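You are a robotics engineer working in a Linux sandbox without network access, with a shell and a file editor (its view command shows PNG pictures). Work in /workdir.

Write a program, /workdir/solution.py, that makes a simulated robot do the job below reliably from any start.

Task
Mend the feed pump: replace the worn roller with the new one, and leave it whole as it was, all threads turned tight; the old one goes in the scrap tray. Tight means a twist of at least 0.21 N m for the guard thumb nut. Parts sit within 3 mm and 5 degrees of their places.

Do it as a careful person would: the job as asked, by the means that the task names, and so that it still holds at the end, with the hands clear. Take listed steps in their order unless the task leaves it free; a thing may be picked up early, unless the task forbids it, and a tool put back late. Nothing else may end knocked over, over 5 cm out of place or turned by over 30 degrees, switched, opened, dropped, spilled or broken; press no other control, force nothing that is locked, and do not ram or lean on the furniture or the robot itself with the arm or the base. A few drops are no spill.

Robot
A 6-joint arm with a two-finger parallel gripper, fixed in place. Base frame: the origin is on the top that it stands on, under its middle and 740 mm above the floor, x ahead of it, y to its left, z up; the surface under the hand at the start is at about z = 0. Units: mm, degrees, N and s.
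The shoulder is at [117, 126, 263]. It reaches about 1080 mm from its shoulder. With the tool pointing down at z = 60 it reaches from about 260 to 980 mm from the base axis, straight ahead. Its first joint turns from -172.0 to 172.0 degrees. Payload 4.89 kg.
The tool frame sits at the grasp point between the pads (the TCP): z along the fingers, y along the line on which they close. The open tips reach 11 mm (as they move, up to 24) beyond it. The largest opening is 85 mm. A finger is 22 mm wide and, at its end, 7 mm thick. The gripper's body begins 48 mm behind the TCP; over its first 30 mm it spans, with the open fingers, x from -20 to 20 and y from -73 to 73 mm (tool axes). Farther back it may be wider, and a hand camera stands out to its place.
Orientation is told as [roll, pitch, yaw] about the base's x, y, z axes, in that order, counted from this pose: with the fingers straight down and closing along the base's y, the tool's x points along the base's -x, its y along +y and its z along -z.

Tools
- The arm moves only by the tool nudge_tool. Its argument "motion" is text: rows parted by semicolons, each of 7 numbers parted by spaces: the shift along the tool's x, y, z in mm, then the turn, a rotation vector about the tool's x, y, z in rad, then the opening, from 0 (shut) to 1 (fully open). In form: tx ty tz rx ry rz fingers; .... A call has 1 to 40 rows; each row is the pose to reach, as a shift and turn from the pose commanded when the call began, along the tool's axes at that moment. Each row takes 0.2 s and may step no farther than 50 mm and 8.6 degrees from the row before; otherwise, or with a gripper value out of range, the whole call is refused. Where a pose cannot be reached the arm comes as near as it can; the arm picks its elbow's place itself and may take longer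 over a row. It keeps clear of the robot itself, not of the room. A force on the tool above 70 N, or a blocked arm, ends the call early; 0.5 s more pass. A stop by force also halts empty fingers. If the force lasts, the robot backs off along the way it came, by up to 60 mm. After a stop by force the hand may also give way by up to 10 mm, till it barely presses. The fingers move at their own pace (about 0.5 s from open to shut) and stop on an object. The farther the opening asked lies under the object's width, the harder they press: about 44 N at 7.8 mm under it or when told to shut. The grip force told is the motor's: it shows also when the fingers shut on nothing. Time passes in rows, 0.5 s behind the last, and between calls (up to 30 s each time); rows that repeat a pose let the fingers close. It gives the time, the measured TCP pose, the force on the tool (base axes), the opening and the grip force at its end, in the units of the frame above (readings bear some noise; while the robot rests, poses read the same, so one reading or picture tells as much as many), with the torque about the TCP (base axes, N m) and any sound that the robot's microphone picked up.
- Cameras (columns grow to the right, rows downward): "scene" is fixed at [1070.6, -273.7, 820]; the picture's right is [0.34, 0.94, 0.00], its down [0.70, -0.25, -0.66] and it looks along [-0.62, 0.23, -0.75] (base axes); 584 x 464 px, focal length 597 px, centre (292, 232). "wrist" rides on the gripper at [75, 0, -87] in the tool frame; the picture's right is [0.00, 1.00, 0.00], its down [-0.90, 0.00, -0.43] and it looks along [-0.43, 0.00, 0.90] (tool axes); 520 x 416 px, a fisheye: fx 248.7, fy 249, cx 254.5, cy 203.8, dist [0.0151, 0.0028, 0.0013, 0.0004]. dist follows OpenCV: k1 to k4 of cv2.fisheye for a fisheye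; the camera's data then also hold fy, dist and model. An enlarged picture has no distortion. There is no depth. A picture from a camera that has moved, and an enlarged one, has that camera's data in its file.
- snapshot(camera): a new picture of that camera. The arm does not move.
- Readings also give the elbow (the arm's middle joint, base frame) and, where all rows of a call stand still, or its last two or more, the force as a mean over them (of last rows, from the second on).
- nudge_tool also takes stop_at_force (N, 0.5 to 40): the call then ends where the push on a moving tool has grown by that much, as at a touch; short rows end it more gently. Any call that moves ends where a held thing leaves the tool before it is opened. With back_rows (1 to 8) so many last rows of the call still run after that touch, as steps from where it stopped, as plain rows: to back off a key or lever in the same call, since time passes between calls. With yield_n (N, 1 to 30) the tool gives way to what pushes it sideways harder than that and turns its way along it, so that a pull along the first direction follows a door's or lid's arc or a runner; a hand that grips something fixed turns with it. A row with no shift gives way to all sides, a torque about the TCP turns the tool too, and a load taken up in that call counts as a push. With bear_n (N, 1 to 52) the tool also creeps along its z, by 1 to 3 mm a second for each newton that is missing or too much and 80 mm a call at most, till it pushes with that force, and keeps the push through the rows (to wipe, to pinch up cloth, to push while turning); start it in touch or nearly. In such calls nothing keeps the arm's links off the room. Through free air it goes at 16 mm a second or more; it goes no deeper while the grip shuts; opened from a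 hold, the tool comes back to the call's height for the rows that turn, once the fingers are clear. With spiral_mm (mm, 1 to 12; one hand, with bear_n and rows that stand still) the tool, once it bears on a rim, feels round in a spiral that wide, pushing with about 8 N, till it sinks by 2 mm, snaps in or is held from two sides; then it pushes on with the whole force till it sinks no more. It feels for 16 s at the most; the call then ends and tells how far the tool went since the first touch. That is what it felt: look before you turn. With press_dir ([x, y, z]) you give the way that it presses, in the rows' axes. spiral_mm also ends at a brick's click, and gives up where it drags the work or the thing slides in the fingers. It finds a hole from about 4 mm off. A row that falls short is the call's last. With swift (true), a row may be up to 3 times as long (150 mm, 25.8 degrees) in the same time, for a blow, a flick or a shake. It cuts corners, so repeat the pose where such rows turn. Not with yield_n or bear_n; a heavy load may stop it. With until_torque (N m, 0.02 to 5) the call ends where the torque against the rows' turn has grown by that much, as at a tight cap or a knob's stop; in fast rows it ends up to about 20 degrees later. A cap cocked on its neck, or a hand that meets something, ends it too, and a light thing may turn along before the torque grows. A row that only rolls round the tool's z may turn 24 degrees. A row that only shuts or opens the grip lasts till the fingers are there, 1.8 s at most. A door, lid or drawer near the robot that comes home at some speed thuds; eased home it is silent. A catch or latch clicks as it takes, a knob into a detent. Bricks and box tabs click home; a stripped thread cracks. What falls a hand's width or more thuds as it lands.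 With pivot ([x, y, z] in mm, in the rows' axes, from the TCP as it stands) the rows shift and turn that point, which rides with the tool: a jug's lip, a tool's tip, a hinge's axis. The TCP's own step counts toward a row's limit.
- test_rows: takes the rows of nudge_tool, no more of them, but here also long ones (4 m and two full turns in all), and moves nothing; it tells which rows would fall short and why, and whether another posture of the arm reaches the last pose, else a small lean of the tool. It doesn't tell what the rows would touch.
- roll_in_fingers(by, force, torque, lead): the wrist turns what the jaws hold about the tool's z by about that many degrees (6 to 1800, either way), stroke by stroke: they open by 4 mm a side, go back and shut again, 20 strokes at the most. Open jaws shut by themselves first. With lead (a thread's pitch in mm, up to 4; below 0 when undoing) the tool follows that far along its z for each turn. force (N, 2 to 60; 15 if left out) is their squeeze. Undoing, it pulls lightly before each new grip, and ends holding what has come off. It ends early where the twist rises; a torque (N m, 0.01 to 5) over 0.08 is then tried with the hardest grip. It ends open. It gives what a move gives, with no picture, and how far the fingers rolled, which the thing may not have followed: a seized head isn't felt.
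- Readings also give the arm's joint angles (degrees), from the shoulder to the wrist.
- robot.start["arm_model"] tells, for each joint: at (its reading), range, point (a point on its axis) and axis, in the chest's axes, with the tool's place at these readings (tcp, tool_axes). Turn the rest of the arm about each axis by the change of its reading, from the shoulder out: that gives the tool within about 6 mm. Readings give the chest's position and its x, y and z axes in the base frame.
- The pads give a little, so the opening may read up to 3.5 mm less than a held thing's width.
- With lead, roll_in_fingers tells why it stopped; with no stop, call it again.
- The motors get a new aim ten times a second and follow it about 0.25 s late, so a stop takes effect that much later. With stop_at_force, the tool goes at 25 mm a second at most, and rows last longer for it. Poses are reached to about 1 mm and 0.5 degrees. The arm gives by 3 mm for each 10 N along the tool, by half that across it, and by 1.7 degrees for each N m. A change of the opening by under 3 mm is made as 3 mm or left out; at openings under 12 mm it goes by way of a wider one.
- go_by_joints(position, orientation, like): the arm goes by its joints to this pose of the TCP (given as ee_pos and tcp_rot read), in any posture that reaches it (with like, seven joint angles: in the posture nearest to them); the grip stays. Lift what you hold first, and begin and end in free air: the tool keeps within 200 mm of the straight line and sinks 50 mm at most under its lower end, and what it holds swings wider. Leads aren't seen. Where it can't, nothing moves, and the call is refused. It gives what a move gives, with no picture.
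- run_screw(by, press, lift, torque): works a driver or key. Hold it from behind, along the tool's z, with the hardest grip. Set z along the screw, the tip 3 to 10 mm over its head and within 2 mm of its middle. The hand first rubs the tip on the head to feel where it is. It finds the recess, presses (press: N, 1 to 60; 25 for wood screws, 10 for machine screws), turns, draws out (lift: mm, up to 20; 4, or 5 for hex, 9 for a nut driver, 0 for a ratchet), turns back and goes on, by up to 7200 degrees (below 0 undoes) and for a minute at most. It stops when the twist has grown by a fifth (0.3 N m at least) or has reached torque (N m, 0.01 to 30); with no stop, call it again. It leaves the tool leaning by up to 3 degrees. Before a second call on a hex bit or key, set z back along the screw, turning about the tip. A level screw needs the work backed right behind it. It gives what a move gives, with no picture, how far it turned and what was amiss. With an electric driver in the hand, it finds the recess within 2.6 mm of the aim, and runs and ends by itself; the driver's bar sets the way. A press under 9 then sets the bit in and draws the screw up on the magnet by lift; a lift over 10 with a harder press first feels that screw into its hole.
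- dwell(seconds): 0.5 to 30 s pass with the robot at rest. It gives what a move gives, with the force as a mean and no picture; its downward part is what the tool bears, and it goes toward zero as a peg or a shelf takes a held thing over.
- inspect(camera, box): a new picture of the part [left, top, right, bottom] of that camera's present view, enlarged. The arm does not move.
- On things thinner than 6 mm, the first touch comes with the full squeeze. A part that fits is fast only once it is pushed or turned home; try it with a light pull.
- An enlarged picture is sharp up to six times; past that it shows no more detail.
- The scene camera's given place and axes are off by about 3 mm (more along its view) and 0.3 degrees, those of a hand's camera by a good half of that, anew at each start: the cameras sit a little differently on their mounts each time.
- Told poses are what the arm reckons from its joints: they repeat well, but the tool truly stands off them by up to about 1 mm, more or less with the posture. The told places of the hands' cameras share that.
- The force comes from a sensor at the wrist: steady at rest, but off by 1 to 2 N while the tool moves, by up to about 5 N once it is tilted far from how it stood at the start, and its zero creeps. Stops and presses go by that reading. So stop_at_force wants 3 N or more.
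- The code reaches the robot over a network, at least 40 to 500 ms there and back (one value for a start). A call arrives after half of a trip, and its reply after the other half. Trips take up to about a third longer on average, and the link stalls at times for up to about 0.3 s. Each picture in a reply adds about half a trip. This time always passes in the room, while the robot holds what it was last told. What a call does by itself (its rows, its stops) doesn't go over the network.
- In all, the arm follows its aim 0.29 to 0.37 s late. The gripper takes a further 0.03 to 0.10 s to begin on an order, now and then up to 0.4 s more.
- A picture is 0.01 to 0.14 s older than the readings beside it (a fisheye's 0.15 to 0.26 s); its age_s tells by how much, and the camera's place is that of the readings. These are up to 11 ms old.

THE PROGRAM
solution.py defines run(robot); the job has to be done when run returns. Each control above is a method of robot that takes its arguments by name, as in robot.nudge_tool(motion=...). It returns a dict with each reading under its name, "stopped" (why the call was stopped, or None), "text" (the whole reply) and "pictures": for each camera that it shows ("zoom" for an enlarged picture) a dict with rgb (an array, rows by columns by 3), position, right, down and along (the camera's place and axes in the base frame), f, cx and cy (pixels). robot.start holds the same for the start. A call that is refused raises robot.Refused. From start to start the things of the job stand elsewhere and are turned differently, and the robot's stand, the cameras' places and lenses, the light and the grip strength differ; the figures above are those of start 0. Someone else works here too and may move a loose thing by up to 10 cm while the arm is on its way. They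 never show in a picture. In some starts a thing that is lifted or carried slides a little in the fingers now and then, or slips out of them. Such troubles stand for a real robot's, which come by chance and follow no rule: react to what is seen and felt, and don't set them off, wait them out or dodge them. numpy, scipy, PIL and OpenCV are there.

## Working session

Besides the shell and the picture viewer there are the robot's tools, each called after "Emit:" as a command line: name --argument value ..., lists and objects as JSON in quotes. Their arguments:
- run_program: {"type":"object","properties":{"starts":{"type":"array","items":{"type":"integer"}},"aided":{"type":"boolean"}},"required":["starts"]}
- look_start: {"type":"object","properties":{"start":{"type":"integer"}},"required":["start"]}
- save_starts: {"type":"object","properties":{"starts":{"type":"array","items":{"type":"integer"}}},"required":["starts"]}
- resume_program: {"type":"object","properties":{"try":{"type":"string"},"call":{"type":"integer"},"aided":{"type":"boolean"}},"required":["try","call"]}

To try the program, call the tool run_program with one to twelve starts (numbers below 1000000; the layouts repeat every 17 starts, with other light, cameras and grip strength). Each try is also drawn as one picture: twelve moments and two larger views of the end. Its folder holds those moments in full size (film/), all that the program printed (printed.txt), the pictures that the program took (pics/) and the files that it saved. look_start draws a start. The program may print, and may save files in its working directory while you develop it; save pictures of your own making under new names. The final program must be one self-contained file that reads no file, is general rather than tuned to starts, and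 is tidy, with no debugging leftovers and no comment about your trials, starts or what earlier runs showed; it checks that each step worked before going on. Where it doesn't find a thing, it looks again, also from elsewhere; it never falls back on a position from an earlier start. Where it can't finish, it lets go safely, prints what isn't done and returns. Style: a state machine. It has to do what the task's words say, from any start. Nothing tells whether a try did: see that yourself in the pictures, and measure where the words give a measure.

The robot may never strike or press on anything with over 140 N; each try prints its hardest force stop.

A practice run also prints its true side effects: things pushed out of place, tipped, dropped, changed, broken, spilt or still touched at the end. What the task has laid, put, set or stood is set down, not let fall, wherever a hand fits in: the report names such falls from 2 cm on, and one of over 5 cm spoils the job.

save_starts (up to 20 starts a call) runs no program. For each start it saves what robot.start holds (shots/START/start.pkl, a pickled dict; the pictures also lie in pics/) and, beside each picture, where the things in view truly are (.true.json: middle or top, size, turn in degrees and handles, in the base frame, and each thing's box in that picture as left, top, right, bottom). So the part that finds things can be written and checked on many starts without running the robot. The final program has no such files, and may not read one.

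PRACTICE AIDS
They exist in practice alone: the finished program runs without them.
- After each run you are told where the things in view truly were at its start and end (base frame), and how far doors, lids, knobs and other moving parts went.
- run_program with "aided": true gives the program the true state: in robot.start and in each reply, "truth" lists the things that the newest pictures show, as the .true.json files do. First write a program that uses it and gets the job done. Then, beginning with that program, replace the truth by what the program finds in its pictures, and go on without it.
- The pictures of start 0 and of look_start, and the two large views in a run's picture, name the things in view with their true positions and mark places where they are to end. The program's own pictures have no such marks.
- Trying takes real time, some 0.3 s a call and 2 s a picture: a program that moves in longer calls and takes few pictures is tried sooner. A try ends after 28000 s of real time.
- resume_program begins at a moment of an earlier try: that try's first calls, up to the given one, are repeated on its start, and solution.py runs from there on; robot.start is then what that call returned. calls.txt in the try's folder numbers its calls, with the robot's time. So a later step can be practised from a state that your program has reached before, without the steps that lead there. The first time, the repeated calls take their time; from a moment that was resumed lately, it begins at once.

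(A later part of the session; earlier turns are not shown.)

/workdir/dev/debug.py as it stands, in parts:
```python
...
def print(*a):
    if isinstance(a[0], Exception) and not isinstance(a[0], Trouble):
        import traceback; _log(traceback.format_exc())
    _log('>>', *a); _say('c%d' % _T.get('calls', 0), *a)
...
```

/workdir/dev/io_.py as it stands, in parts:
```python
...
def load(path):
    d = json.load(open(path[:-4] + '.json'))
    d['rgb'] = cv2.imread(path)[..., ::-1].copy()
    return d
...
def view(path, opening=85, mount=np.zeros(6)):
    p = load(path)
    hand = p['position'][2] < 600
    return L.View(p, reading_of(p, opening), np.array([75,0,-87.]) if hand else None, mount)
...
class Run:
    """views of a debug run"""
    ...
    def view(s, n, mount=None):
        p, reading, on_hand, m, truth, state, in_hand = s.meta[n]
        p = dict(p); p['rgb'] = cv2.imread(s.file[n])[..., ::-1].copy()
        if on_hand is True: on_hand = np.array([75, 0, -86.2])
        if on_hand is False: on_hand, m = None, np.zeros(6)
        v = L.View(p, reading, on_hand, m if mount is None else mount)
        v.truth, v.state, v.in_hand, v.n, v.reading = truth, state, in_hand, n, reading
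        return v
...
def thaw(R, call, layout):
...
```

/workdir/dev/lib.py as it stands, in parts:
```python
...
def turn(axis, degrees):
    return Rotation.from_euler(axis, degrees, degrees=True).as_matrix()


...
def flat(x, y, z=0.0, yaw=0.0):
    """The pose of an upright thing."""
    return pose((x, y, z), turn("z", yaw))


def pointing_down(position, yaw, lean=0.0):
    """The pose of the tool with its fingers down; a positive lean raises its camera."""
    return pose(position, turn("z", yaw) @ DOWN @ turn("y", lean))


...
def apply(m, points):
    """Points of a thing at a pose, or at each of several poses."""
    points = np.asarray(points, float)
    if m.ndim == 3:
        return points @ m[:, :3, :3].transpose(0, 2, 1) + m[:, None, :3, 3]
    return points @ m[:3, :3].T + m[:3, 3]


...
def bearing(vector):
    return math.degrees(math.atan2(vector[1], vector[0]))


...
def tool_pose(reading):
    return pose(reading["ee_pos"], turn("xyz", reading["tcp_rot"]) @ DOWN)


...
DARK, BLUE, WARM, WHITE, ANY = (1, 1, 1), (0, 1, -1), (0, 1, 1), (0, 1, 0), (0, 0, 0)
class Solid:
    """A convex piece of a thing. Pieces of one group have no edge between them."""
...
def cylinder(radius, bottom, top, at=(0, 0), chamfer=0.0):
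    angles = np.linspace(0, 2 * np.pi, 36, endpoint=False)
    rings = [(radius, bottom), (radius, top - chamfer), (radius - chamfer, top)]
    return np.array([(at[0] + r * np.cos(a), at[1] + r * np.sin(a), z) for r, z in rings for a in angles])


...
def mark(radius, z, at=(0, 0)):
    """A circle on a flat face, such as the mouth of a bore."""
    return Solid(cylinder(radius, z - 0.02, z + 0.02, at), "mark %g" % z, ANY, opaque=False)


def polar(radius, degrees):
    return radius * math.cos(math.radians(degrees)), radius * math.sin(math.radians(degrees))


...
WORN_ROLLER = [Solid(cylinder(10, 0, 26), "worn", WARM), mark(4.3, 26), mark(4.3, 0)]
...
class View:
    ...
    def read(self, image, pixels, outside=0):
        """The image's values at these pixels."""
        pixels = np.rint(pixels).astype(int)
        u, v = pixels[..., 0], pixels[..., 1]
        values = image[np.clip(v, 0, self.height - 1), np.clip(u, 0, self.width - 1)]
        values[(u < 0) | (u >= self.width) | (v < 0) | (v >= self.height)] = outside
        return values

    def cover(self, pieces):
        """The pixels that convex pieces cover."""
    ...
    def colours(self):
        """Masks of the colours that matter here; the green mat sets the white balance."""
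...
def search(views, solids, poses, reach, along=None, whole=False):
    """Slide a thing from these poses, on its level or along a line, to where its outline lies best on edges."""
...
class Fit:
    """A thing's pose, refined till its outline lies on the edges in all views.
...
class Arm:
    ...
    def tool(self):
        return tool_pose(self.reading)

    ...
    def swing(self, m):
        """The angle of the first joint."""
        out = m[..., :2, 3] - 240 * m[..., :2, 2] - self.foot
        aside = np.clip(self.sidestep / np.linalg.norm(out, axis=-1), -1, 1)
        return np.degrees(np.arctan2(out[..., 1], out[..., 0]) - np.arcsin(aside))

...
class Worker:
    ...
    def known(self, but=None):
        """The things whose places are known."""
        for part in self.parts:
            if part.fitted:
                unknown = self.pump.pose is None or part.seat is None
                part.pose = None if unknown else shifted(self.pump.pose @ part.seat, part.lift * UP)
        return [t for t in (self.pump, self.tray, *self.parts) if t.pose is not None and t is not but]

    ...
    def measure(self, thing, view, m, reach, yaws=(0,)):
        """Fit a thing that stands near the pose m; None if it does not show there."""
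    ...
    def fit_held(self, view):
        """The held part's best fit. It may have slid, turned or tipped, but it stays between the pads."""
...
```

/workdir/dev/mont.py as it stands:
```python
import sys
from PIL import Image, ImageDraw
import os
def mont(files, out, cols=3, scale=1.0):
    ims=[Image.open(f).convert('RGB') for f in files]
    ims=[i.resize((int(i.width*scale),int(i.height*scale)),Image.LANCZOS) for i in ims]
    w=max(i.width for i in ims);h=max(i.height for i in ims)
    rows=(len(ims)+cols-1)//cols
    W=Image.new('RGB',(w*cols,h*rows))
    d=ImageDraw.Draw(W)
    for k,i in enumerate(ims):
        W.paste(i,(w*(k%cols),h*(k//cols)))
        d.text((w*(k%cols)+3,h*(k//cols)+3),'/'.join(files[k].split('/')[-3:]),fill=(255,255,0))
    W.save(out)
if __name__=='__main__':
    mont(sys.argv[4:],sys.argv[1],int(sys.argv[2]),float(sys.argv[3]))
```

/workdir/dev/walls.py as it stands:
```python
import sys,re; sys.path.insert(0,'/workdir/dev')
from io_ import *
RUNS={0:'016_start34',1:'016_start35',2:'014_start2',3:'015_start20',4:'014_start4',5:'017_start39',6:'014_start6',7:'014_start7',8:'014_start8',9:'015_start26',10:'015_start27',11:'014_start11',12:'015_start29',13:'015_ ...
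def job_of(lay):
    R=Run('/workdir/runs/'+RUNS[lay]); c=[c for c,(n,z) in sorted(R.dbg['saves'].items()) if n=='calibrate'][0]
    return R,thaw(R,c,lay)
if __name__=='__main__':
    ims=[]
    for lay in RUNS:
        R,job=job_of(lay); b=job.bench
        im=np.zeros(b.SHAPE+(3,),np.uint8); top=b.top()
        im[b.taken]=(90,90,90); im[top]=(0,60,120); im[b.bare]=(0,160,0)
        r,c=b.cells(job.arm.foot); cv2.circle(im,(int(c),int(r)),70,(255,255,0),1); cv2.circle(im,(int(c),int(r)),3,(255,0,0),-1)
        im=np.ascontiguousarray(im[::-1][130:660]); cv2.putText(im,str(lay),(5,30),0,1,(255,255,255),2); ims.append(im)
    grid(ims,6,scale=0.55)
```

View /tmp/m.png

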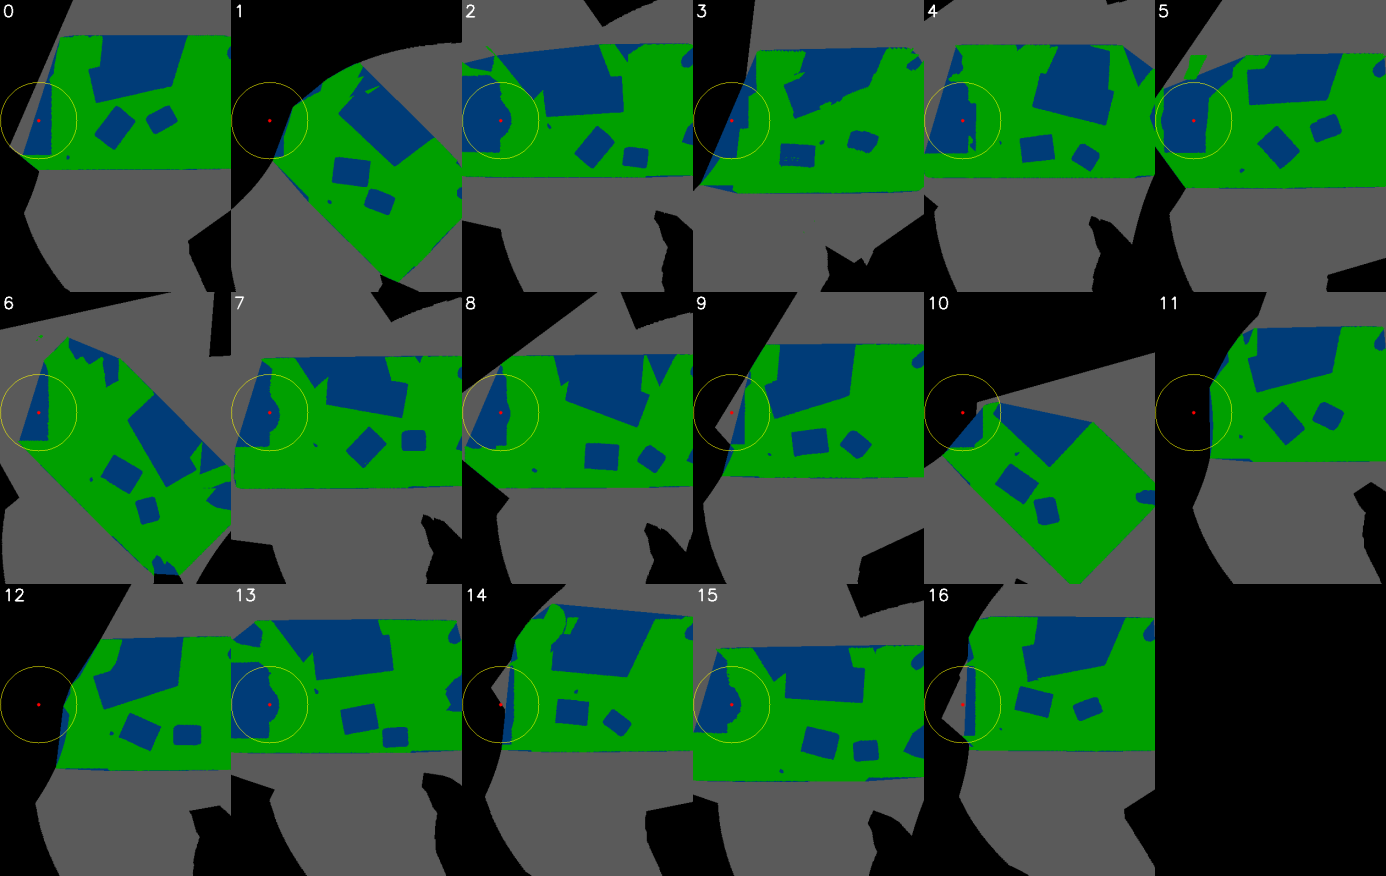

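```bash
cd /workdir/dev && cat > elb.py <<'E'
import sys,re,glob,math; sys.path.insert(0,'/workdir/dev')
from walls import *
from lib import *
def elbow(arm,m):
    a=math.radians(arm.swing(m)); f=np.array([math.cos(a),math.sin(a),0]); l=np.array([-f[1],f[0],0])
    link=np.cross(l,m[:3,2]); w=m[:3,3]-242*m[:3,2]+100*link/np.linalg.norm(link)-np.array([*arm.foot,263])
    x,h=w@f,w[2]; d=math.hypot(x,h)
    e=math.atan2(h,x)+math.acos((425**2+d*d-392**2)/(850*d))
    return -425*math.cos(e),f,l
W={}
for lay in RUNS:
    R,job=job_of(lay); b=job.bench; ang=-45 if lay in(1,6,10) else 0
    n=np.array(polar(1,ang+90)); t=np.array(polar(1,ang)); p=b.places[ndimage.binary_opening(b.bare,iterations=3)]-job.arm.foot
    s=np.rint(p@t/15); wall=np.percentile([(p@n)[s==k].max() for k in np.unique(s)],78)
    best=(0,)
    for d in glob.glob('/workdir/runs/01[4-7]_start*'):
        if int(d.split('start')[1])%17!=lay: continue
        for m_ in re.finditer(r'p(\[[^]]*\]) r(\[[^]]*\])',open(d+'/log.txt').read()):
            m=tool_pose(dict(ee_pos=eval(m_[1]),tcp_rot=eval(m_[2]))); back,f,l=elbow(job.arm,m)
            y=(138*l-back*f)[:2]@n
            if y>best[0]: best=(y,back,m[:3,3].round())
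    print(lay,'wall %.0f'%wall,'elbow centre %.0f gap %.0f back %.0f'%(best[0],wall-best[0],best[1]),best[2], 'check start', round(elbow(job.arm,job.arm.tool)[0]), round(-425*math.sin(math.radians(job.arm.reading['joint angles'][1]))))
    if lay==15:
        last=np.array([368,-151.]); h=bearing(last); pl=turn('z',h)@(np.linalg.norm(last)-40,30,380); back,f,l=elbow(job.arm,pointing_down(pl,h)); print('   blocked target',pl,'back',back,'centre',(138*l-back*f)[1])
E
python3 elb.py
```

```text
0 wall 465 elbow centre 245 gap 220 back 206 [ 352. -119.  380.] check start 86 86
1 wall 557 elbow centre 229 gap 328 back -184 [441. 157.  27.] check start -93 -93
2 wall 417 elbow centre 235 gap 182 back 205 [325. -37. 192.] check start -23 -23
3 wall 381 elbow centre 261 gap 120 back 222 [ 322. -148.  380.] check start 79 79
4 wall 414 elbow centre 260 gap 154 back 222 [ 298. -186.  380.] check start -29 -30
5 wall 357 elbow centre 252 gap 105 back 213 [ 342. -130.  380.] check start -83 -83
6 wall 520 elbow centre 161 gap 359 back -192 [ 486. -162.   36.] check start -82 -82
7 wall 305 elbow centre 188 gap 117 back 137 [ 314. -176.  191.] check start 186 186
8 wall 309 elbow centre 218 gap 91 back 196 [ 246. -265.  380.] check start 12 12
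9 wall 372 elbow centre 255 gap 117 back 220 [ 286. -204.  380.] check start -101 -101
10 wall 469 elbow centre 183 gap 286 back 121 [ 234. -270.  191.] check start 88 88
11 wall 465 elbow centre 218 gap 247 back 169 [ 318. -129.  192.] check start 78 77
12 wall 366 elbow centre 237 gap 130 back 193 [ 355. -141.  380.] check start -20 -20
13 wall 459 elbow centre 187 gap 272 back 208 [316.  70. 191.] check start -100 -99
14 wall 471 elbow centre 223 gap 248 back 179 [ 323. -215.  380.] check start 102 102
15 wall 312 elbow centre 161 gap 151 back 94 [ 366. -149.  192.] check start -46 -46
   blocked target [ 342.38250667 -108.06115936  380.        ] back 221.05399368866492 centre 256.01381262594805
16 wall 477 elbow centre 229 gap 248 back 183 [ 349. -171.  379.] check start -52 -52
```

```bash
cd /workdir && python3 - <<'E'
import json,glob
fs=sorted(glob.glob('runs/021_start50021/pics/*.json'), key=lambda f:int(f.split('/')[-1].split('_')[0]))
print(len(fs))
for f in fs:
    j=json.load(open(f)); n=int(f.split('/')[-1].split('_')[0])
    if j['position'][0]>730 and j['position'][2]<400 and n<460: print(f.split('/')[-1][:-5],[round(v) for v in j['position']], end=' | ')
E
```

```text
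384
188_zoom [786, -190, 278] | 190_zoom [784, -192, 168] | 191_zoom [784, -192, 168] | 410_zoom [855, -78, 346] | 411_zoom [855, -78, 346] | 414_zoom [773, -153, 336] | 416_zoom [849, -79, 286] | 418_zoom [923, -155, 286] | 445_zoom [774, -153, 336] | 447_zoom [850, -79, 286] | 449_zoom [923, -155, 286] | 
```

```bash
cd /workdir/runs/021_start50021/pics; python3 /workdir/dev/mont.py /tmp/m.png 3 0.85 191_zoom.png 410_zoom.png 411_zoom.png 414_zoom.png 416_zoom.png 418_zoom.png
```

```text
(no output)
```

View /tmp/m.png

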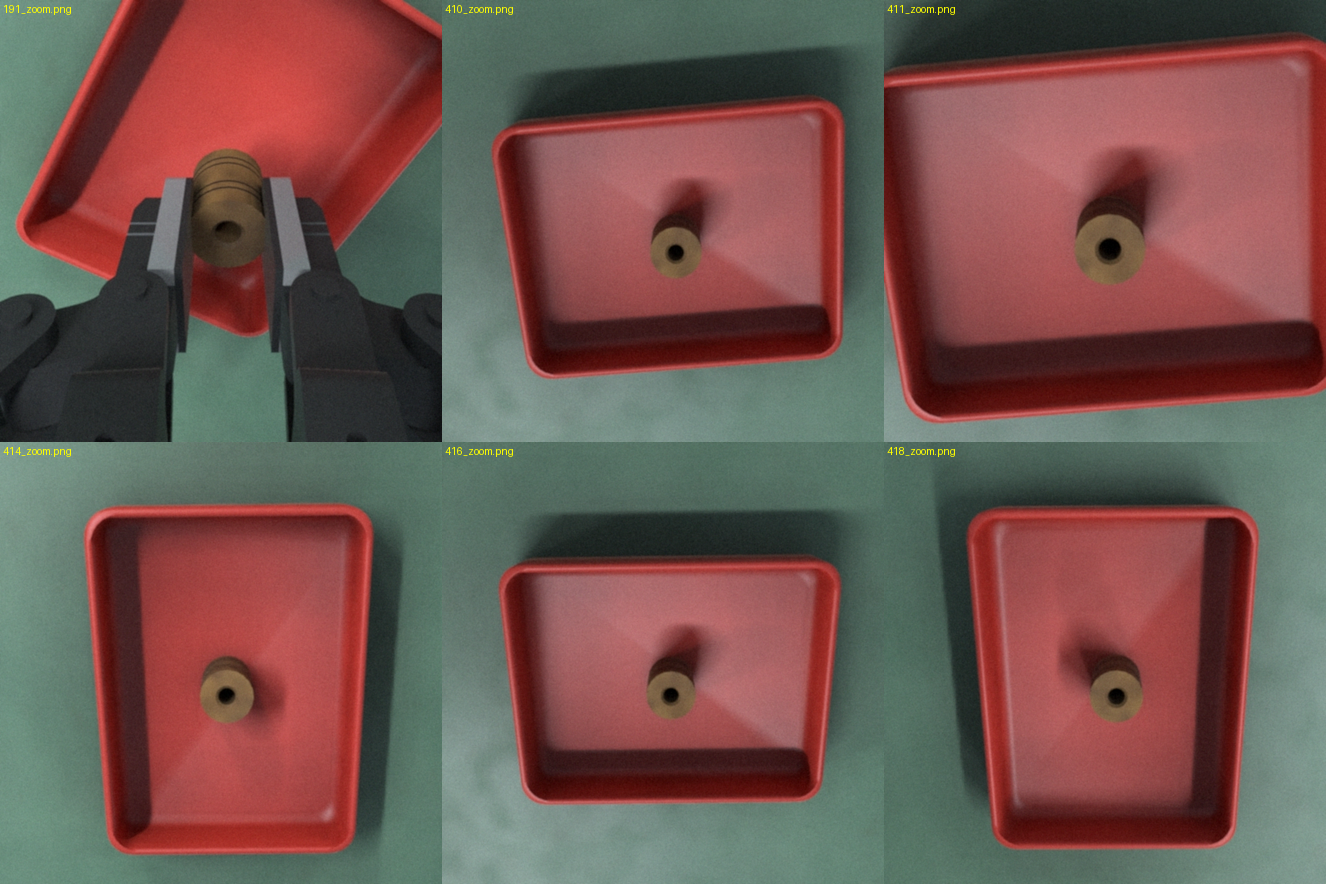

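```bash
cd /workdir/dev && cat > tray.py <<'E'
import sys,re,glob,math; sys.path.insert(0,'/workdir/dev')
from io_ import *
from lib import *
np.set_printoptions(suppress=True, precision=1, linewidth=200)
anyw=[Solid(cylinder(10,0,26),"worn",ANY),mark(4.3,26),mark(4.3,0)]
for d in sorted(glob.glob('/workdir/runs/0[12][189]_start*')):
    if d.split('/')[-1][:3] not in('018','019','021') or d.endswith('117'): continue
    fs=sorted(glob.glob(d+'/pics/*zoom.png'), key=lambda f:int(f.split('/')[-1].split('_')[0]))
    fs=[f for f in fs if 344<json.load(open(f[:-4]+'.json'))['position'][2]<349]
    v=view(fs[2]); m=flat(*v.tool[:2,3],4); out=[]
    for sol in (WORN_ROLLER,anyw):
        f=Fit([v],sol,search([v],sol,[m],8)[0],(5,5,0,0,0,0)); out.append('%.2f %s'%(f.match,(f.pose-m)[:2,3]))
    c=v.colours(); inside=v.cover([apply(f.pose,anyw[0].points)])
    print(d[-10:],len(fs),out,{k:round(float(x[inside].mean()),2) for k,x in c.items() if x[inside].mean()>.05})
E
python3 tray.py
```

```text
8_start101 3 ['0.63 [-1.3  0.9]', '0.92 [-1.3  0.9]'] {'red': 0.17, 'brown': 0.8}
8_start102 3 ['0.69 [ 2.  -1.6]', '0.95 [ 2.  -1.6]'] {'red': 0.16, 'brown': 0.81}
8_start103 3 ['0.68 [-0.2  2. ]', '0.95 [-0.2  2. ]'] {'red': 0.16, 'brown': 0.8}
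8_start104 3 ['0.72 [0.2 1.2]', '0.94 [0.2 1.2]'] {'red': 0.16, 'brown': 0.82}
9_start105 3 ['0.60 [-0.3 -1.8]', '0.92 [-0.3 -1.8]'] {'red': 0.12, 'brown': 0.85}
9_start106 3 ['0.76 [ 1.  -0.4]', '0.93 [ 1.  -0.4]'] {'red': 0.18, 'brown': 0.79}
9_start107 3 ['0.77 [1.2 0.5]', '0.93 [1.2 0.5]'] {'red': 0.2, 'brown': 0.77}
9_start108 3 ['0.61 [ 0.1 -0.6]', '0.93 [ 0.1 -0.6]'] {'red': 0.14, 'brown': 0.83}
9_start109 3 ['0.71 [ 1.1 -1.1]', '0.95 [ 1.1 -1.1]'] {'red': 0.18, 'brown': 0.8}
9_start110 3 ['0.71 [0.7 0.8]', '0.89 [0.7 0.8]'] {'red': 0.21, 'brown': 0.77}
9_start111 3 ['0.78 [-0.2  1.3]', '0.96 [-0.2  1.3]'] {'red': 0.18, 'brown': 0.78}
9_start112 3 ['0.65 [ 0.2 -1.4]', '0.93 [ 0.1 -1.4]'] {'red': 0.14, 'brown': 0.83}
1_start113 3 ['0.64 [1.6 1.2]', '0.87 [1.6 1.2]'] {'red': 0.18, 'brown': 0.8}
1_start114 3 ['0.58 [ 0.2 -1.3]', '0.92 [ 0.2 -1.3]'] {'red': 0.14, 'brown': 0.83}
1_start115 3 ['0.78 [0.9 0. ]', '0.90 [0.9 0. ]'] {'red': 0.16, 'brown': 0.81}
1_start116 3 ['0.67 [-0.5  4.2]', '0.90 [-0.5  4.2]'] {'red': 0.19, 'brown': 0.79}
tart333333 3 ['0.85 [2.  1.4]', '0.95 [1.9 1.4]'] {'red': 0.18, 'brown': 0.78}
start50021 3 ['0.53 [ 1.5 -2.8]', '0.88 [ 1.4 -2.8]'] {'red': 0.17, 'brown': 0.8}
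tart876543 3 ['0.61 [-0.6  1.4]', '0.95 [-0.6  1.4]'] {'red': 0.14, 'brown': 0.83}
```

```bash
cd /workdir/dev && cat > worn.py <<'E'
import sys,re,glob,math; sys.path.insert(0,'/workdir/dev')
from io_ import *
from lib import *
np.set_printoptions(suppress=True, precision=1, linewidth=200)
anyw=[Solid(cylinder(10,0,26),"worn",ANY),mark(4.3,26),mark(4.3,0)]
for d in sorted(glob.glob('/workdir/runs/01[57]_start*')):
    R=Run(d); lay=int(d.split('start')[1])%17; out=[]
    for c,(name,z) in sorted(R.dbg['saves'].items()):
        if z['part']!='worn roller' or name not in('lift_off','scrap'): continue
        job=thaw(R,c,lay); job.known()
        ns=[n for n in sorted(R.file) if n>c and R.meta[n][5]==(name,'worn roller')][:3 if name=='scrap' else 2]
        if not ns: continue
        v=R.view(ns[-1]); r=[]
        for sol in (WORN_ROLLER,anyw):
            job.worn.solids=sol
            f=job.measure(job.worn,v,job.worn.pose,4) if name=='lift_off' else job.fit_held(v)
            r.append(f)
        out.append('%s %.2f>%.2f d%s'%(name[:4],r[0].match,r[1].match,(r[1].pose-r[0].pose)[:3,3]) if all(r) else name+str(r))
    print(d[-7:],' | '.join(out))
E
python3 worn.py
```

```text
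start20 lift 0.97>0.97 d[-0.  0.  0.] | scra 0.95>0.95 d[-0.1 -0.   0.1]
start26 lift 0.98>0.98 d[0. 0. 0.] | scra 0.91>0.91 d[ 0.2 -0.1 -0.3]
start27 lift 0.96>0.96 d[0. 0. 0.] | scra 0.92>0.92 d[ 0.1 -0.2 -0.3]
start29 lift 0.98>0.98 d[0. 0. 0.] | scra 0.90>0.90 d[ 0. -0. -0.]
start30 lift 0.95>0.95 d[-0.  0.  0.] | scra 0.81>0.91 d[-0.2  0.1  0.3]
start31 lift 0.97>0.97 d[ 0. -0.  0.] | scra 0.92>0.92 d[ 0.2 -0.1 -0.2]
start32 lift 0.96>0.97 d[0. 0. 0.] | scra 0.90>0.94 d[ 0.  -0.  -0.1]
start33 lift 0.97>0.97 d[-0.  0.  0.] | scra 0.92>0.95 d[ 0.1 -0.1 -0.2]
start34 lift 0.97>0.97 d[-0.  0.  0.] | scra 0.95>0.95 d[-0. -0. -0.] | scra 0.95>0.95 d[0.1 0.1 0.2]
start37 lift 0.94>0.94 d[0. 0. 0.] | scra 0.93>0.93 d[ 0.1 -0.  -0.1]
start38 lift 0.93>0.93 d[ 0. -0.  0.] | scra 0.52>0.66 d[ 0.1 -0.1 -1.1] | scra 0.58>0.97 d[-0.1  0.2 -0.4]
start39 lift 0.90>0.90 d[0. 0. 0.] | scra 0.92>0.93 d[ 0. -0.  0.]
```

```bash
cd /workdir && grep -l "left the fingers" runs/01[0-5]_*/printed.txt | while read f; do echo $f; grep "left the" $f; done; for r in 019_start109 021_start50021; do echo $r; python3 - $r <<'E'
import json,glob,sys
d='runs/'+sys.argv[1]
calls=[l.split() for l in open(d+'/calls.txt') if l[0].isdigit()]
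pc=[c for c in calls if c[3] in('snapshot','inspect')]
fs=sorted(glob.glob(d+'/pics/*.json'), key=lambda f:int(f.split('/')[-1].split('_')[0]))
fs=[f for f in fs if not f.split('/')[-1].startswith('000')]
for c,f in zip(pc,fs):
    if 170<float(c[1])<470:
        j=json.load(open(f)); print('c%s t%.0f %s %s'%(c[0],float(c[1]),f.split('/')[-1][:5],str([round(v) for v in j['position']]).replace(' ','')), end='|')
print()
E
done
```

```text
runs/014_start8/printed.txt
c204 the thumb nut 1 has left the fingers
runs/015_start20/printed.txt
c226 the thumb nut 2 has left the fingers
019_start109
c57 t173 079_w [448,-189,278]|c59 t176 081_z [449,-189,153]|c66 t185 089_z [534,-243,283]|c68 t187 091_z [534,-242,253]|c76 t199 100_w [485,-125,466]|c77 t199 102_z [485,-125,466]|c78 t203 103_z [485,-125,466]|c80 t207 105_w [358,-295,466]|c81 t208 106_z [358,-295,466]|c82 t211 107_z [358,-294,466]|c83 t215 109_z [358,-294,466]|c85 t221 111_w [668,-246,465]|c86 t221 112_z [668,-246,465]|c87 t225 113_z [668,-246,465]|c88 t228 115_z [668,-246,465]|c90 t235 117_z [510,90,354]|c92 t239 120_z [559,186,286]|c94 t243 122_z [654,138,286]|c96 t255 125_z [514,-172,336]|c98 t258 127_z [604,-116,286]|c100 t260 129_z [660,-206,286]|c103 t266 132_w [534,-242,283]|c104 t266 133_z [534,-242,283]|c106 t268 135_z [534,-242,253]|c113 t278 143_w [381,-307,278]|c115 t280 145_z [381,-307,161]|c122 t289 153_z [568,-261,278]|c124 t291 155_z [568,-261,224]|c131 t300 163_w [420,-346,279]|c133 t302 165_z [420,-346,161]|c139 t312 171_z [533,-242,278]|c140 t313 172_z [533,-242,278]|c143 t315 175_z [535,-204,278]|c145 t317 178_z [534,-203,202]|c152 t327 185_z [780,-192,277]|c154 t329 187_z [781,-192,168]|c155 t329 188_z [781,-192,169]|c162 t340 196_w [237,-156,278]|c163 t341 197_z [237,-156,278]|c165 t343 199_z [240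,-157,142]|c171 t351 205_z [535,-203,277]|c173 t353 208_z [535,-203,232]|c174 t354 209_z [535,-203,232]|c179 t361 214_z [535,-204,214]|c182 t364 217_w [420,-347,278]|c183 t365 218_z [420,-348,278]|c185 t367 220_z [420,-348,138]|c191 t375 227_z [568,-262,277]|c193 t377 229_z [568,-262,229]|c194 t379 230_z [568,-262,229]|c199 t385 235_z [562,-260,236]|c202 t388 238_w [381,-306,278]|c203 t388 239_z [381,-306,278]|c205 t390 241_z [381,-307,141]|c214 t404 251_w [376,-141,465]|c215 t404 252_z [376,-142,465]|c216 t407 253_z [376,-142,465]|c218 t413 255_w [228,-294,466]|c219 t413 257_z [229,-293,466]|c220 t415 258_z [229,-293,466]|c221 t420 259_z [229,-293,466]|c222 t423 260_z [229,-293,466]|c224 t429 262_z [338,-194,336]|c226 t431 264_z [442,-172,286]|c228 t434 266_z [464,-276,286]|c231 t445 270_w [384,-308,278]|c232 t446 271_z [384,-308,278]|c234 t448 273_z [384,-307,141]|c240 t456 279_z [534,-242,278]|c242 t458 281_z [535,-243,273]|c243 t458 282_z [535,-243,273]|c248 t465 288_z [534,-243,263]|c251 t469 291_w [699,-368,278]|c252 t469 292_z [699,-368,278]|
021_start50021
c57 t173 079_w [452,-188,277]|c59 t175 081_z [451,-189,153]|c66 t186 089_z [536,-242,283]|c68 t188 092_z [536,-242,253]|c76 t200 101_w [488,-124,466]|c77 t200 102_z [488,-125,466]|c78 t204 103_z [488,-125,466]|c79 t206 104_z [488,-125,466]|c81 t211 107_w [360,-293,466]|c82 t212 108_z [360,-293,466]|c83 t215 109_z [360,-293,466]|c84 t219 110_z [360,-293,466]|c85 t222 111_z [360,-293,466]|c87 t228 114_w [670,-245,465]|c88 t228 115_z [670,-245,466]|c89 t233 116_z [670,-245,466]|c90 t236 117_z [670,-245,466]|c92 t243 120_z [510,91,336]|c94 t247 122_z [559,186,286]|c96 t251 125_z [654,137,286]|c98 t264 127_z [515,-170,336]|c100 t267 130_z [606,-115,286]|c102 t269 132_z [662,-206,286]|c105 t275 135_w [536,-242,283]|c106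 t275 136_z [536,-242,283]|c108 t277 138_z [536,-242,252]|c115 t287 146_w [384,-305,278]|c117 t289 148_z [384,-305,161]|c124 t299 156_z [570,-260,278]|c126 t301 158_z [570,-261,223]|c133 t310 165_w [438,-360,278]|c135 t312 167_z [437,-359,160]|c141 t322 174_z [551,-252,278]|c142 t323 175_z [551,-252,278]|c145 t326 178_z [538,-203,278]|c147 t328 180_z [537,-203,202]|c154 t338 188_z [786,-190,278]|c156 t340 190_z [784,-192,168]|c157 t341 191_z [784,-192,168]|c164 t352 199_w [245,-154,277]|c165 t352 200_z [246,-154,277]|c167 t355 202_z [242,-155,142]|c173 t363 208_z [538,-202,278]|c175 t365 210_z [538,-203,233]|c176 t365 211_z [538,-203,233]|c179 t368 214_z [537,-203,214]|c183 t375 219_z [538,-203,210]|c186 t379 222_w [439,-359,279]|c187 t379 223_z [439,-359,279]|c189 t382 225_z [438,-358,138]|c195 t389 231_z [572,-261,278]|c197 t391 233_z [571,-261,229]|c198 t393 234_z [571,-261,229]|c201 t396 238_z [571,-261,212]|c204 t400 241_z [569,-261,212]|c209 t406 246_z [572,-262,237]|c212 t409 249_w [384,-305,278]|c213 t410 250_z [384,-306,278]|c215 t412 252_z [384,-306,141]|c217 t416 255_w [319,-149,465]|c218 t416 256_z [319,-149,465]|c219 t420 257_z [319,-149,465]|c220 t423 258_z [319,-149,465]|c221 t426 259_z [319,-149,465]|c223 t431 261_w [158,-287,465]|c224 t431 262_z [158,-287,465]|c225 t433 263_z [158,-287,465]|c226 t437 264_z [158,-287,465]|c227 t440 265_z [158,-287,465]|c229 t446 268_z [299,-212,336]|c231 t448 270_z [406,-206,286]|c233 t451 272_z [412,-311,286]|c236 t462 275_w [337,-334,278]|c237 t462 276_z [337,-334,278]|c239 t465 279_z [336,-334,141]|
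```

```bash
cd /workdir; wc -l src/*.py; cat src/e_arm.py
```

```text
   99 src/a_head.py
  129 src/b_shapes.py
  283 src/c_view.py
  257 src/d_things.py
  218 src/e_arm.py
  415 src/f_worker.py
  403 src/g_job.py
 1804 total
# ---------------------------------------------------------------- the arm

class Dropped(Trouble):
    """The held part has left the fingers."""


WRIST_LIMIT = 162.0
ROWS_PER_CALL = 40


class Arm:
    """Moves the tool along rows of absolute poses and takes the pictures."""

    def __init__(self, robot):
        self.robot, self.reading = robot, robot.start
        self.aim = self.tool
        self.opening = min(self.width, FULL_OPENING)
        self.mount = np.zeros(6)
        picture = robot.start["pictures"]["wrist"]
        self.socket = apply(np.linalg.inv(self.tool), picture["position"])
        self.lens = View(picture, robot.start, self.socket)
        model = robot.start["arm_model"]
        self.foot = np.add(robot.start["chest position"], model["point"][0])[:2]
        self.sidestep = float(np.dot(model["axis"][1], np.subtract(model["tcp"], model["point"][0])))
        self.wrist_zero = self.wrist - self.swing(self.tool) + yaw_of(self.tool)

    @property
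    def tool(self):
        return tool_pose(self.reading)

    @property
    def wrist(self):
        return self.reading["joint angles"][-1]

    @property
    def twist(self):
        return self.reading["ft_torque"][2]

    @property
    def width(self):
        return self.reading["gripper_width"]

    # ---- what a pose, or each of several, asks of the arm

    def swing(self, m):
        """The angle of the first joint."""
        out = m[..., :2, 3] - 240 * m[..., :2, 2] - self.foot
        aside = np.clip(self.sidestep / np.linalg.norm(out, axis=-1), -1, 1)
        return np.degrees(np.arctan2(out[..., 1], out[..., 0]) - np.arcsin(aside))

    def wrist_at(self, m):
        """The angle of the last joint."""
        return wrap(self.swing(m) - np.degrees(np.arctan2(-m[..., 0, 1], m[..., 1, 1])) + self.wrist_zero)

    def strain(self, m):
        """A cost that grows as the arm folds up tightly or has to turn its wrist far."""
        out = np.linalg.norm(m[..., :2, 3] - 200 * m[..., :2, 2] - self.foot, axis=-1)
        wrist = self.wrist_at(m)
        return (np.maximum(305 - 0.4 * np.maximum(m[..., 2, 3] - 30, 0) - out, 0) * 4 + np.maximum(out - 800, 0) / 2
                + np.abs(wrist - self.wrist) / 50 + np.maximum(np.abs(wrist) - WRIST_LIMIT, 0) * 10)

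    def wrist_room(self, room, m):
        """The room beside the housings of the wrist's joints."""
        angle = np.radians(self.swing(m))
        across = np.stack([-np.sin(angle), np.cos(angle), 0 * angle], axis=-1)
        link = np.cross(across, m[..., :3, 2])
        second = m[..., :3, 3] - 242 * m[..., :3, 2]
        first = second + 100 * link / np.linalg.norm(link, axis=-1, keepdims=True)
        return room.beside(np.stack([second, first, first - 127 * across], axis=-2) - 55 * UP) - 50

    def with_wrist(self, m, angle):
        """The same place, with the last joint at this angle."""
        return pose(m[:3, 3], turn("z", self.wrist_at(m) - angle) @ m[:3, :3])

    # ---- ways

    def spin(self, a, b):
        """The turn about the vertical from one pose to another, the way that the last joint can go."""
        short = wrap(yaw_of(b) - yaw_of(a))
        return short + 360 * round((self.wrist_at(a) - self.wrist_at(b) - short) / 360)

    def leg(self, a, b, step=48.0, spin=None, roll=23.0):
        """Poses along the straight way from a to b."""
        spin = self.spin(a, b) if spin is None else spin
        way = b[:3, 3] - a[:3, 3]
        lean = Rotation.from_matrix(a[:3, :3].T @ turn("z", -spin) @ b[:3, :3]).as_rotvec()
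        leaning = math.degrees(np.linalg.norm(lean))
        rolls_only = leaning < 0.01 and np.linalg.norm(way[:2]) < 0.01 and abs(way[2]) < 2 and tilt_of(a) > 179.99
        count = max(1, math.ceil(np.linalg.norm(way) / step),
                    math.ceil(abs(spin) / roll if rolls_only else (abs(spin) + leaning) / 8.4))
        return [pose(a[:3, 3] + way * t, turn("z", spin * t) @ a[:3, :3] @ Rotation.from_rotvec(lean * t).as_matrix())
                for t in np.arange(1, count + 1) / count]

    def route(self, target, height):
        """Poses that go up to a height, across and down to the target."""
        poses = [self.aim]
        if poses[-1][2, 3] < height - 1:
            poses += self.leg(poses[-1], at_height(poses[-1], height), spin=0)
            poses += poses[-1:]
        over = at_height(target, max(height, target[2, 3]))
        spin = self.spin(poses[-1], over)
        on_the_way = 8.0 * max(1, math.ceil(np.linalg.norm(over[:3, 3] - poses[-1][:3, 3]) / 48))
        if abs(spin) > on_the_way + 20 and tilt_of(poses[-1]) > 178:
            level = pointing_down(poses[-1][:3, 3], yaw_of(poses[-1]))
            first = math.copysign(abs(spin) - on_the_way, spin)
            if abs(self.wrist_at(level) - first) < WRIST_LIMIT:
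                poses += self.leg(poses[-1], level, spin=0)
                poses += self.leg(level, pointing_down(level[:3, 3], yaw_of(level) + first), spin=first)
        poses += self.leg(poses[-1], over)
        if target[2, 3] < over[2, 3] - 1:
            poses += poses[-1:] + self.leg(over, target, spin=0)
        return poses[1:]

    def motion(self, rows):
        """Rows of (pose, opening) as the text that the robot takes."""
        lines, last = [], np.zeros(3)
        for m, opening in rows:
            move = np.linalg.inv(self.aim) @ m
            vector = Rotation.from_matrix(move[:3, :3]).as_rotvec()
            if np.linalg.norm(vector - last) > math.pi:
                vector *= 1 - 2 * math.pi / np.linalg.norm(vector)
            last = vector
            lines.append(" ".join("%.5f" % v for v in (*move[:3, 3], *vector, opening / FULL_OPENING)))
        return "; ".join(lines)

    def reaches(self, poses):
        """Tell, without moving, whether the arm can go through these poses."""
        rows = [(m, self.opening) for m in poses[::-math.ceil(len(poses) / ROWS_PER_CALL)][::-1]]
        return "fall short" not in self.robot.test_rows(motion=self.motion(rows))["text"]

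    # ---- moving

    def follow(self, rows, **options):
        """Run rows of (pose, opening); tell why they were stopped, if they were."""
        for first in range(0, len(rows), ROWS_PER_CALL):
            batch = rows[first:first + ROWS_PER_CALL]
            self.reading = self.robot.nudge_tool(motion=self.motion(batch), **options)
            stopped = self.reading["stopped"] or ("out of reach" if "out of reach" in self.reading["text"] else None)
            if stopped:
                self._stopped_on(batch, stopped)
                return stopped
            self.aim, self.opening = batch[-1]
        return None

    def _stopped_on(self, batch, reason):
        """Work out the pose that is commanded after a stop."""
        way = batch[-1][0][:3, 3] - self.aim[:3, 3]
        if "on the row's line" in reason and np.linalg.norm(way) > 0.1:
            way /= np.linalg.norm(way)
            self.aim = shifted(self.aim, way * np.dot(self.tool[:3, 3] - self.aim[:3, 3], way))
        else:
            self.aim = self.tool
        self.opening = min(batch[::-1], key=lambda row: np.abs(row[0] - self.aim).sum())[1]

    def check_grip(self, stopped=None):
        if self.opening == 0 and stopped and "as much as was asked" not in stopped:
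            self.grip(0)
        if self.opening == 0 and self.width < 4:
            raise Dropped("the fingers are empty")

    def through(self, poses, opening=None):
        """Move through free air; it is trouble if the arm does not get there."""
        opening = self.opening if opening is None else opening
        stopped = self.follow([(m, opening) for m in poses + poses[-1:]])
        self.check_grip(stopped)
        if stopped:
            raise Trouble("the arm did not get there (%s)" % stopped)
        if np.linalg.norm(self.reading["contact_force"]) < 3:
            self._reckon_aim()

    def _reckon_aim(self):
        """A free tool stands at the commanded pose, within the joints' play: keep the aim that near."""
        tool, play = self.tool, np.radians([0.35, 0.35, 0.25])
        twist = np.clip(Rotation.from_matrix(self.aim[:3, :3] @ tool[:3, :3].T).as_rotvec(), -play, play)
        self.aim = pose(tool[:3, 3] + np.clip((self.aim - tool)[:3, 3], -0.8, 0.8),
                        Rotation.from_rotvec(twist).as_matrix() @ tool[:3, :3])

    def move(self, target, opening=None):
        self.through(self.leg(self.aim, target), opening)

    def settle(self, target):
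        """Go to a pose close by, and take out most of what the joints' play leaves of the error."""
        self.move(target)
        for _ in range(2):
            error = (target - self.tool)[:3, 3] * (1, 1, 0)
            if np.linalg.norm(error) > 0.8:
                self.move(pose(self.aim[:3, 3] + 0.7 * error, target[:3, :3]))

    def feel(self, shift, force, step=5.0):
        """Go straight on till the push has grown by this force; tell whether it did."""
        rows = [(m, self.opening) for m in self.leg(self.aim, shifted(self.aim, shift), step, spin=0)]
        stopped = self.follow(rows, stop_at_force=force)
        self.check_grip(stopped)
        return bool(stopped)

    def grip(self, opening):
        self.follow([(self.aim, opening)])
        self.opening = opening

    # ---- pictures

    def snapshot(self):
        reply = self.robot.snapshot(camera="wrist")
        return View(reply["pictures"]["wrist"], self.reading, self.socket, self.mount)

    def close_up(self, points, margin):
        """An enlarged picture of these points from the hand camera."""
        lens = self.lens
        points = apply(lens.tool @ np.linalg.inv(self.tool), points)
        pixels = lens.project(points)
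        low, high = pixels.min(axis=0), pixels.max(axis=0)
        scale = lens.pixels_per_mm(points.mean(axis=0))
        half = np.clip((high - low).max() / 2 + margin * scale, max(45, 50 * scale), 150)
        middle = np.clip((low + high) / 2, half, (lens.width - half, lens.height - half))
        reply = self.robot.inspect(camera="wrist", box=[int(v) for v in (*(middle - half), *(middle + half))])
        return View(reply["pictures"]["zoom"], self.reading, self.socket, self.mount)
```

```bash
cd /workdir; cat src/a_head.py; cat dev/build.sh; cat dev/elb.py
```

```text
"""Mend the feed pump: swap the worn roller for the new one and close the pump again.

Parts are found by fitting their outlines to the pictures. Lengths are in mm and
angles in degrees; a pose is a 4 x 4 matrix in the base frame.
"""
import copy
import math
from collections import Counter
from itertools import product

import cv2
import numpy as np
from scipy import ndimage
from scipy.spatial import ConvexHull
from scipy.spatial.transform import Rotation


class Trouble(Exception):
    """A step did not work out."""


# ---------------------------------------------------------------- poses

DOWN = np.diag([-1.0, 1.0, -1.0])
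UP = np.array([0.0, 0.0, 1.0])


def turn(axis, degrees):
    return Rotation.from_euler(axis, degrees, degrees=True).as_matrix()


def pose(position=(0, 0, 0), rotation=np.eye(3)):
    m = np.eye(4)
    m[:3, :3] = rotation
    m[:3, 3] = position
    return m


def flat(x, y, z=0.0, yaw=0.0):
    """The pose of an upright thing."""
    return pose((x, y, z), turn("z", yaw))


def pointing_down(position, yaw, lean=0.0):
    """The pose of the tool with its fingers down; a positive lean raises its camera."""
    return pose(position, turn("z", yaw) @ DOWN @ turn("y", lean))


def shifted(m, shift):
    return pose(m[:3, 3] + shift, m[:3, :3])


def spun(m, yaws):
    """A pose, turned about the vertical by each of these angles."""
    return [pose(m[:3, 3], turn("z", yaw) @ m[:3, :3]) for yaw in yaws]


def at_height(m, z):
    return shifted(m, (z - m[2, 3]) * UP)


def apply(m, points):
    """Points of a thing at a pose, or at each of several poses."""
    points = np.asarray(points, float)
    if m.ndim == 3:
        return points @ m[:, :3, :3].transpose(0, 2, 1) + m[:, None, :3, 3]
    return points @ m[:3, :3].T + m[:3, 3]


def yaw_of(m):
    return math.degrees(math.atan2(-m[0, 1], m[1, 1]))


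def tilt_of(m):
    return math.degrees(math.acos(np.clip(m[2, 2], -1, 1)))


def lean_of(m):
    """How far a tool, or each of several, leans with its camera up."""
    return np.degrees(np.arctan2(m[..., 2, 0], -m[..., 2, 2]))


def bearing(vector):
    return math.degrees(math.atan2(vector[1], vector[0]))


def wrap(degrees, period=360.0):
    return (degrees + period / 2) % period - period / 2


def apart(a, b):
    """The distance between two poses as seen from above."""
    return float(np.linalg.norm(a[:2, 3] - b[:2, 3]))


def tool_pose(reading):
    return pose(reading["ee_pos"], turn("xyz", reading["tcp_rot"]) @ DOWN)


#!/bin/bash
cd /workdir; cat src/[a-z]_*.py > dev/lib.py
if [ "$1" = debug ]; then cat dev/lib.py dev/debug.py > solution.py; fi
if [ "$1" = drops ]; then cat dev/lib.py dev/debug.py dev/drops.py > solution.py; fi
if [ "$1" = final ]; then cp dev/lib.py solution.py; fi
import sys,re,glob,math; sys.path.insert(0,'/workdir/dev')
from walls import *
from lib import *
def elbow(arm,m):
    a=math.radians(arm.swing(m)); f=np.array([math.cos(a),math.sin(a),0]); l=np.array([-f[1],f[0],0])
    link=np.cross(l,m[:3,2]); w=m[:3,3]-242*m[:3,2]+100*link/np.linalg.norm(link)-np.array([*arm.foot,263])
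    x,h=w@f,w[2]; d=math.hypot(x,h)
    e=math.atan2(h,x)+math.acos((425**2+d*d-392**2)/(850*d))
    return -425*math.cos(e),f,l
W={}
for lay in RUNS:
    R,job=job_of(lay); b=job.bench; ang=-45 if lay in(1,6,10) else 0
    n=np.array(polar(1,ang+90)); t=np.array(polar(1,ang)); p=b.places[ndimage.binary_opening(b.bare,iterations=3)]-job.arm.foot
    s=np.rint(p@t/15); wall=np.percentile([(p@n)[s==k].max() for k in np.unique(s)],78)
    best=(0,)
    for d in glob.glob('/workdir/runs/01[4-7]_start*'):
        if int(d.split('start')[1])%17!=lay: continue
        for m_ in re.finditer(r'p(\[[^]]*\]) r(\[[^]]*\])',open(d+'/log.txt').read()):
            m=tool_pose(dict(ee_pos=eval(m_[1]),tcp_rot=eval(m_[2]))); back,f,l=elbow(job.arm,m)
            y=(138*l-back*f)[:2]@n
            if y>best[0]: best=(y,back,m[:3,3].round())
    print(lay,'wall %.0f'%wall,'elbow centre %.0f gap %.0f back %.0f'%(best[0],wall-best[0],best[1]),best[2], 'check start', round(elbow(job.arm,job.arm.tool)[0]), round(-425*math.sin(math.radians(job.arm.reading['joint angles'][1]))))
    if lay==15:
        last=np.array([368,-151.]); h=bearing(last); pl=turn('z',h)@(np.linalg.norm(last)-40,30,380); back,f,l=elbow(job.arm,pointing_down(pl,h)); print('   blocked target',pl,'back',back,'centre',(138*l-back*f)[1])
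```

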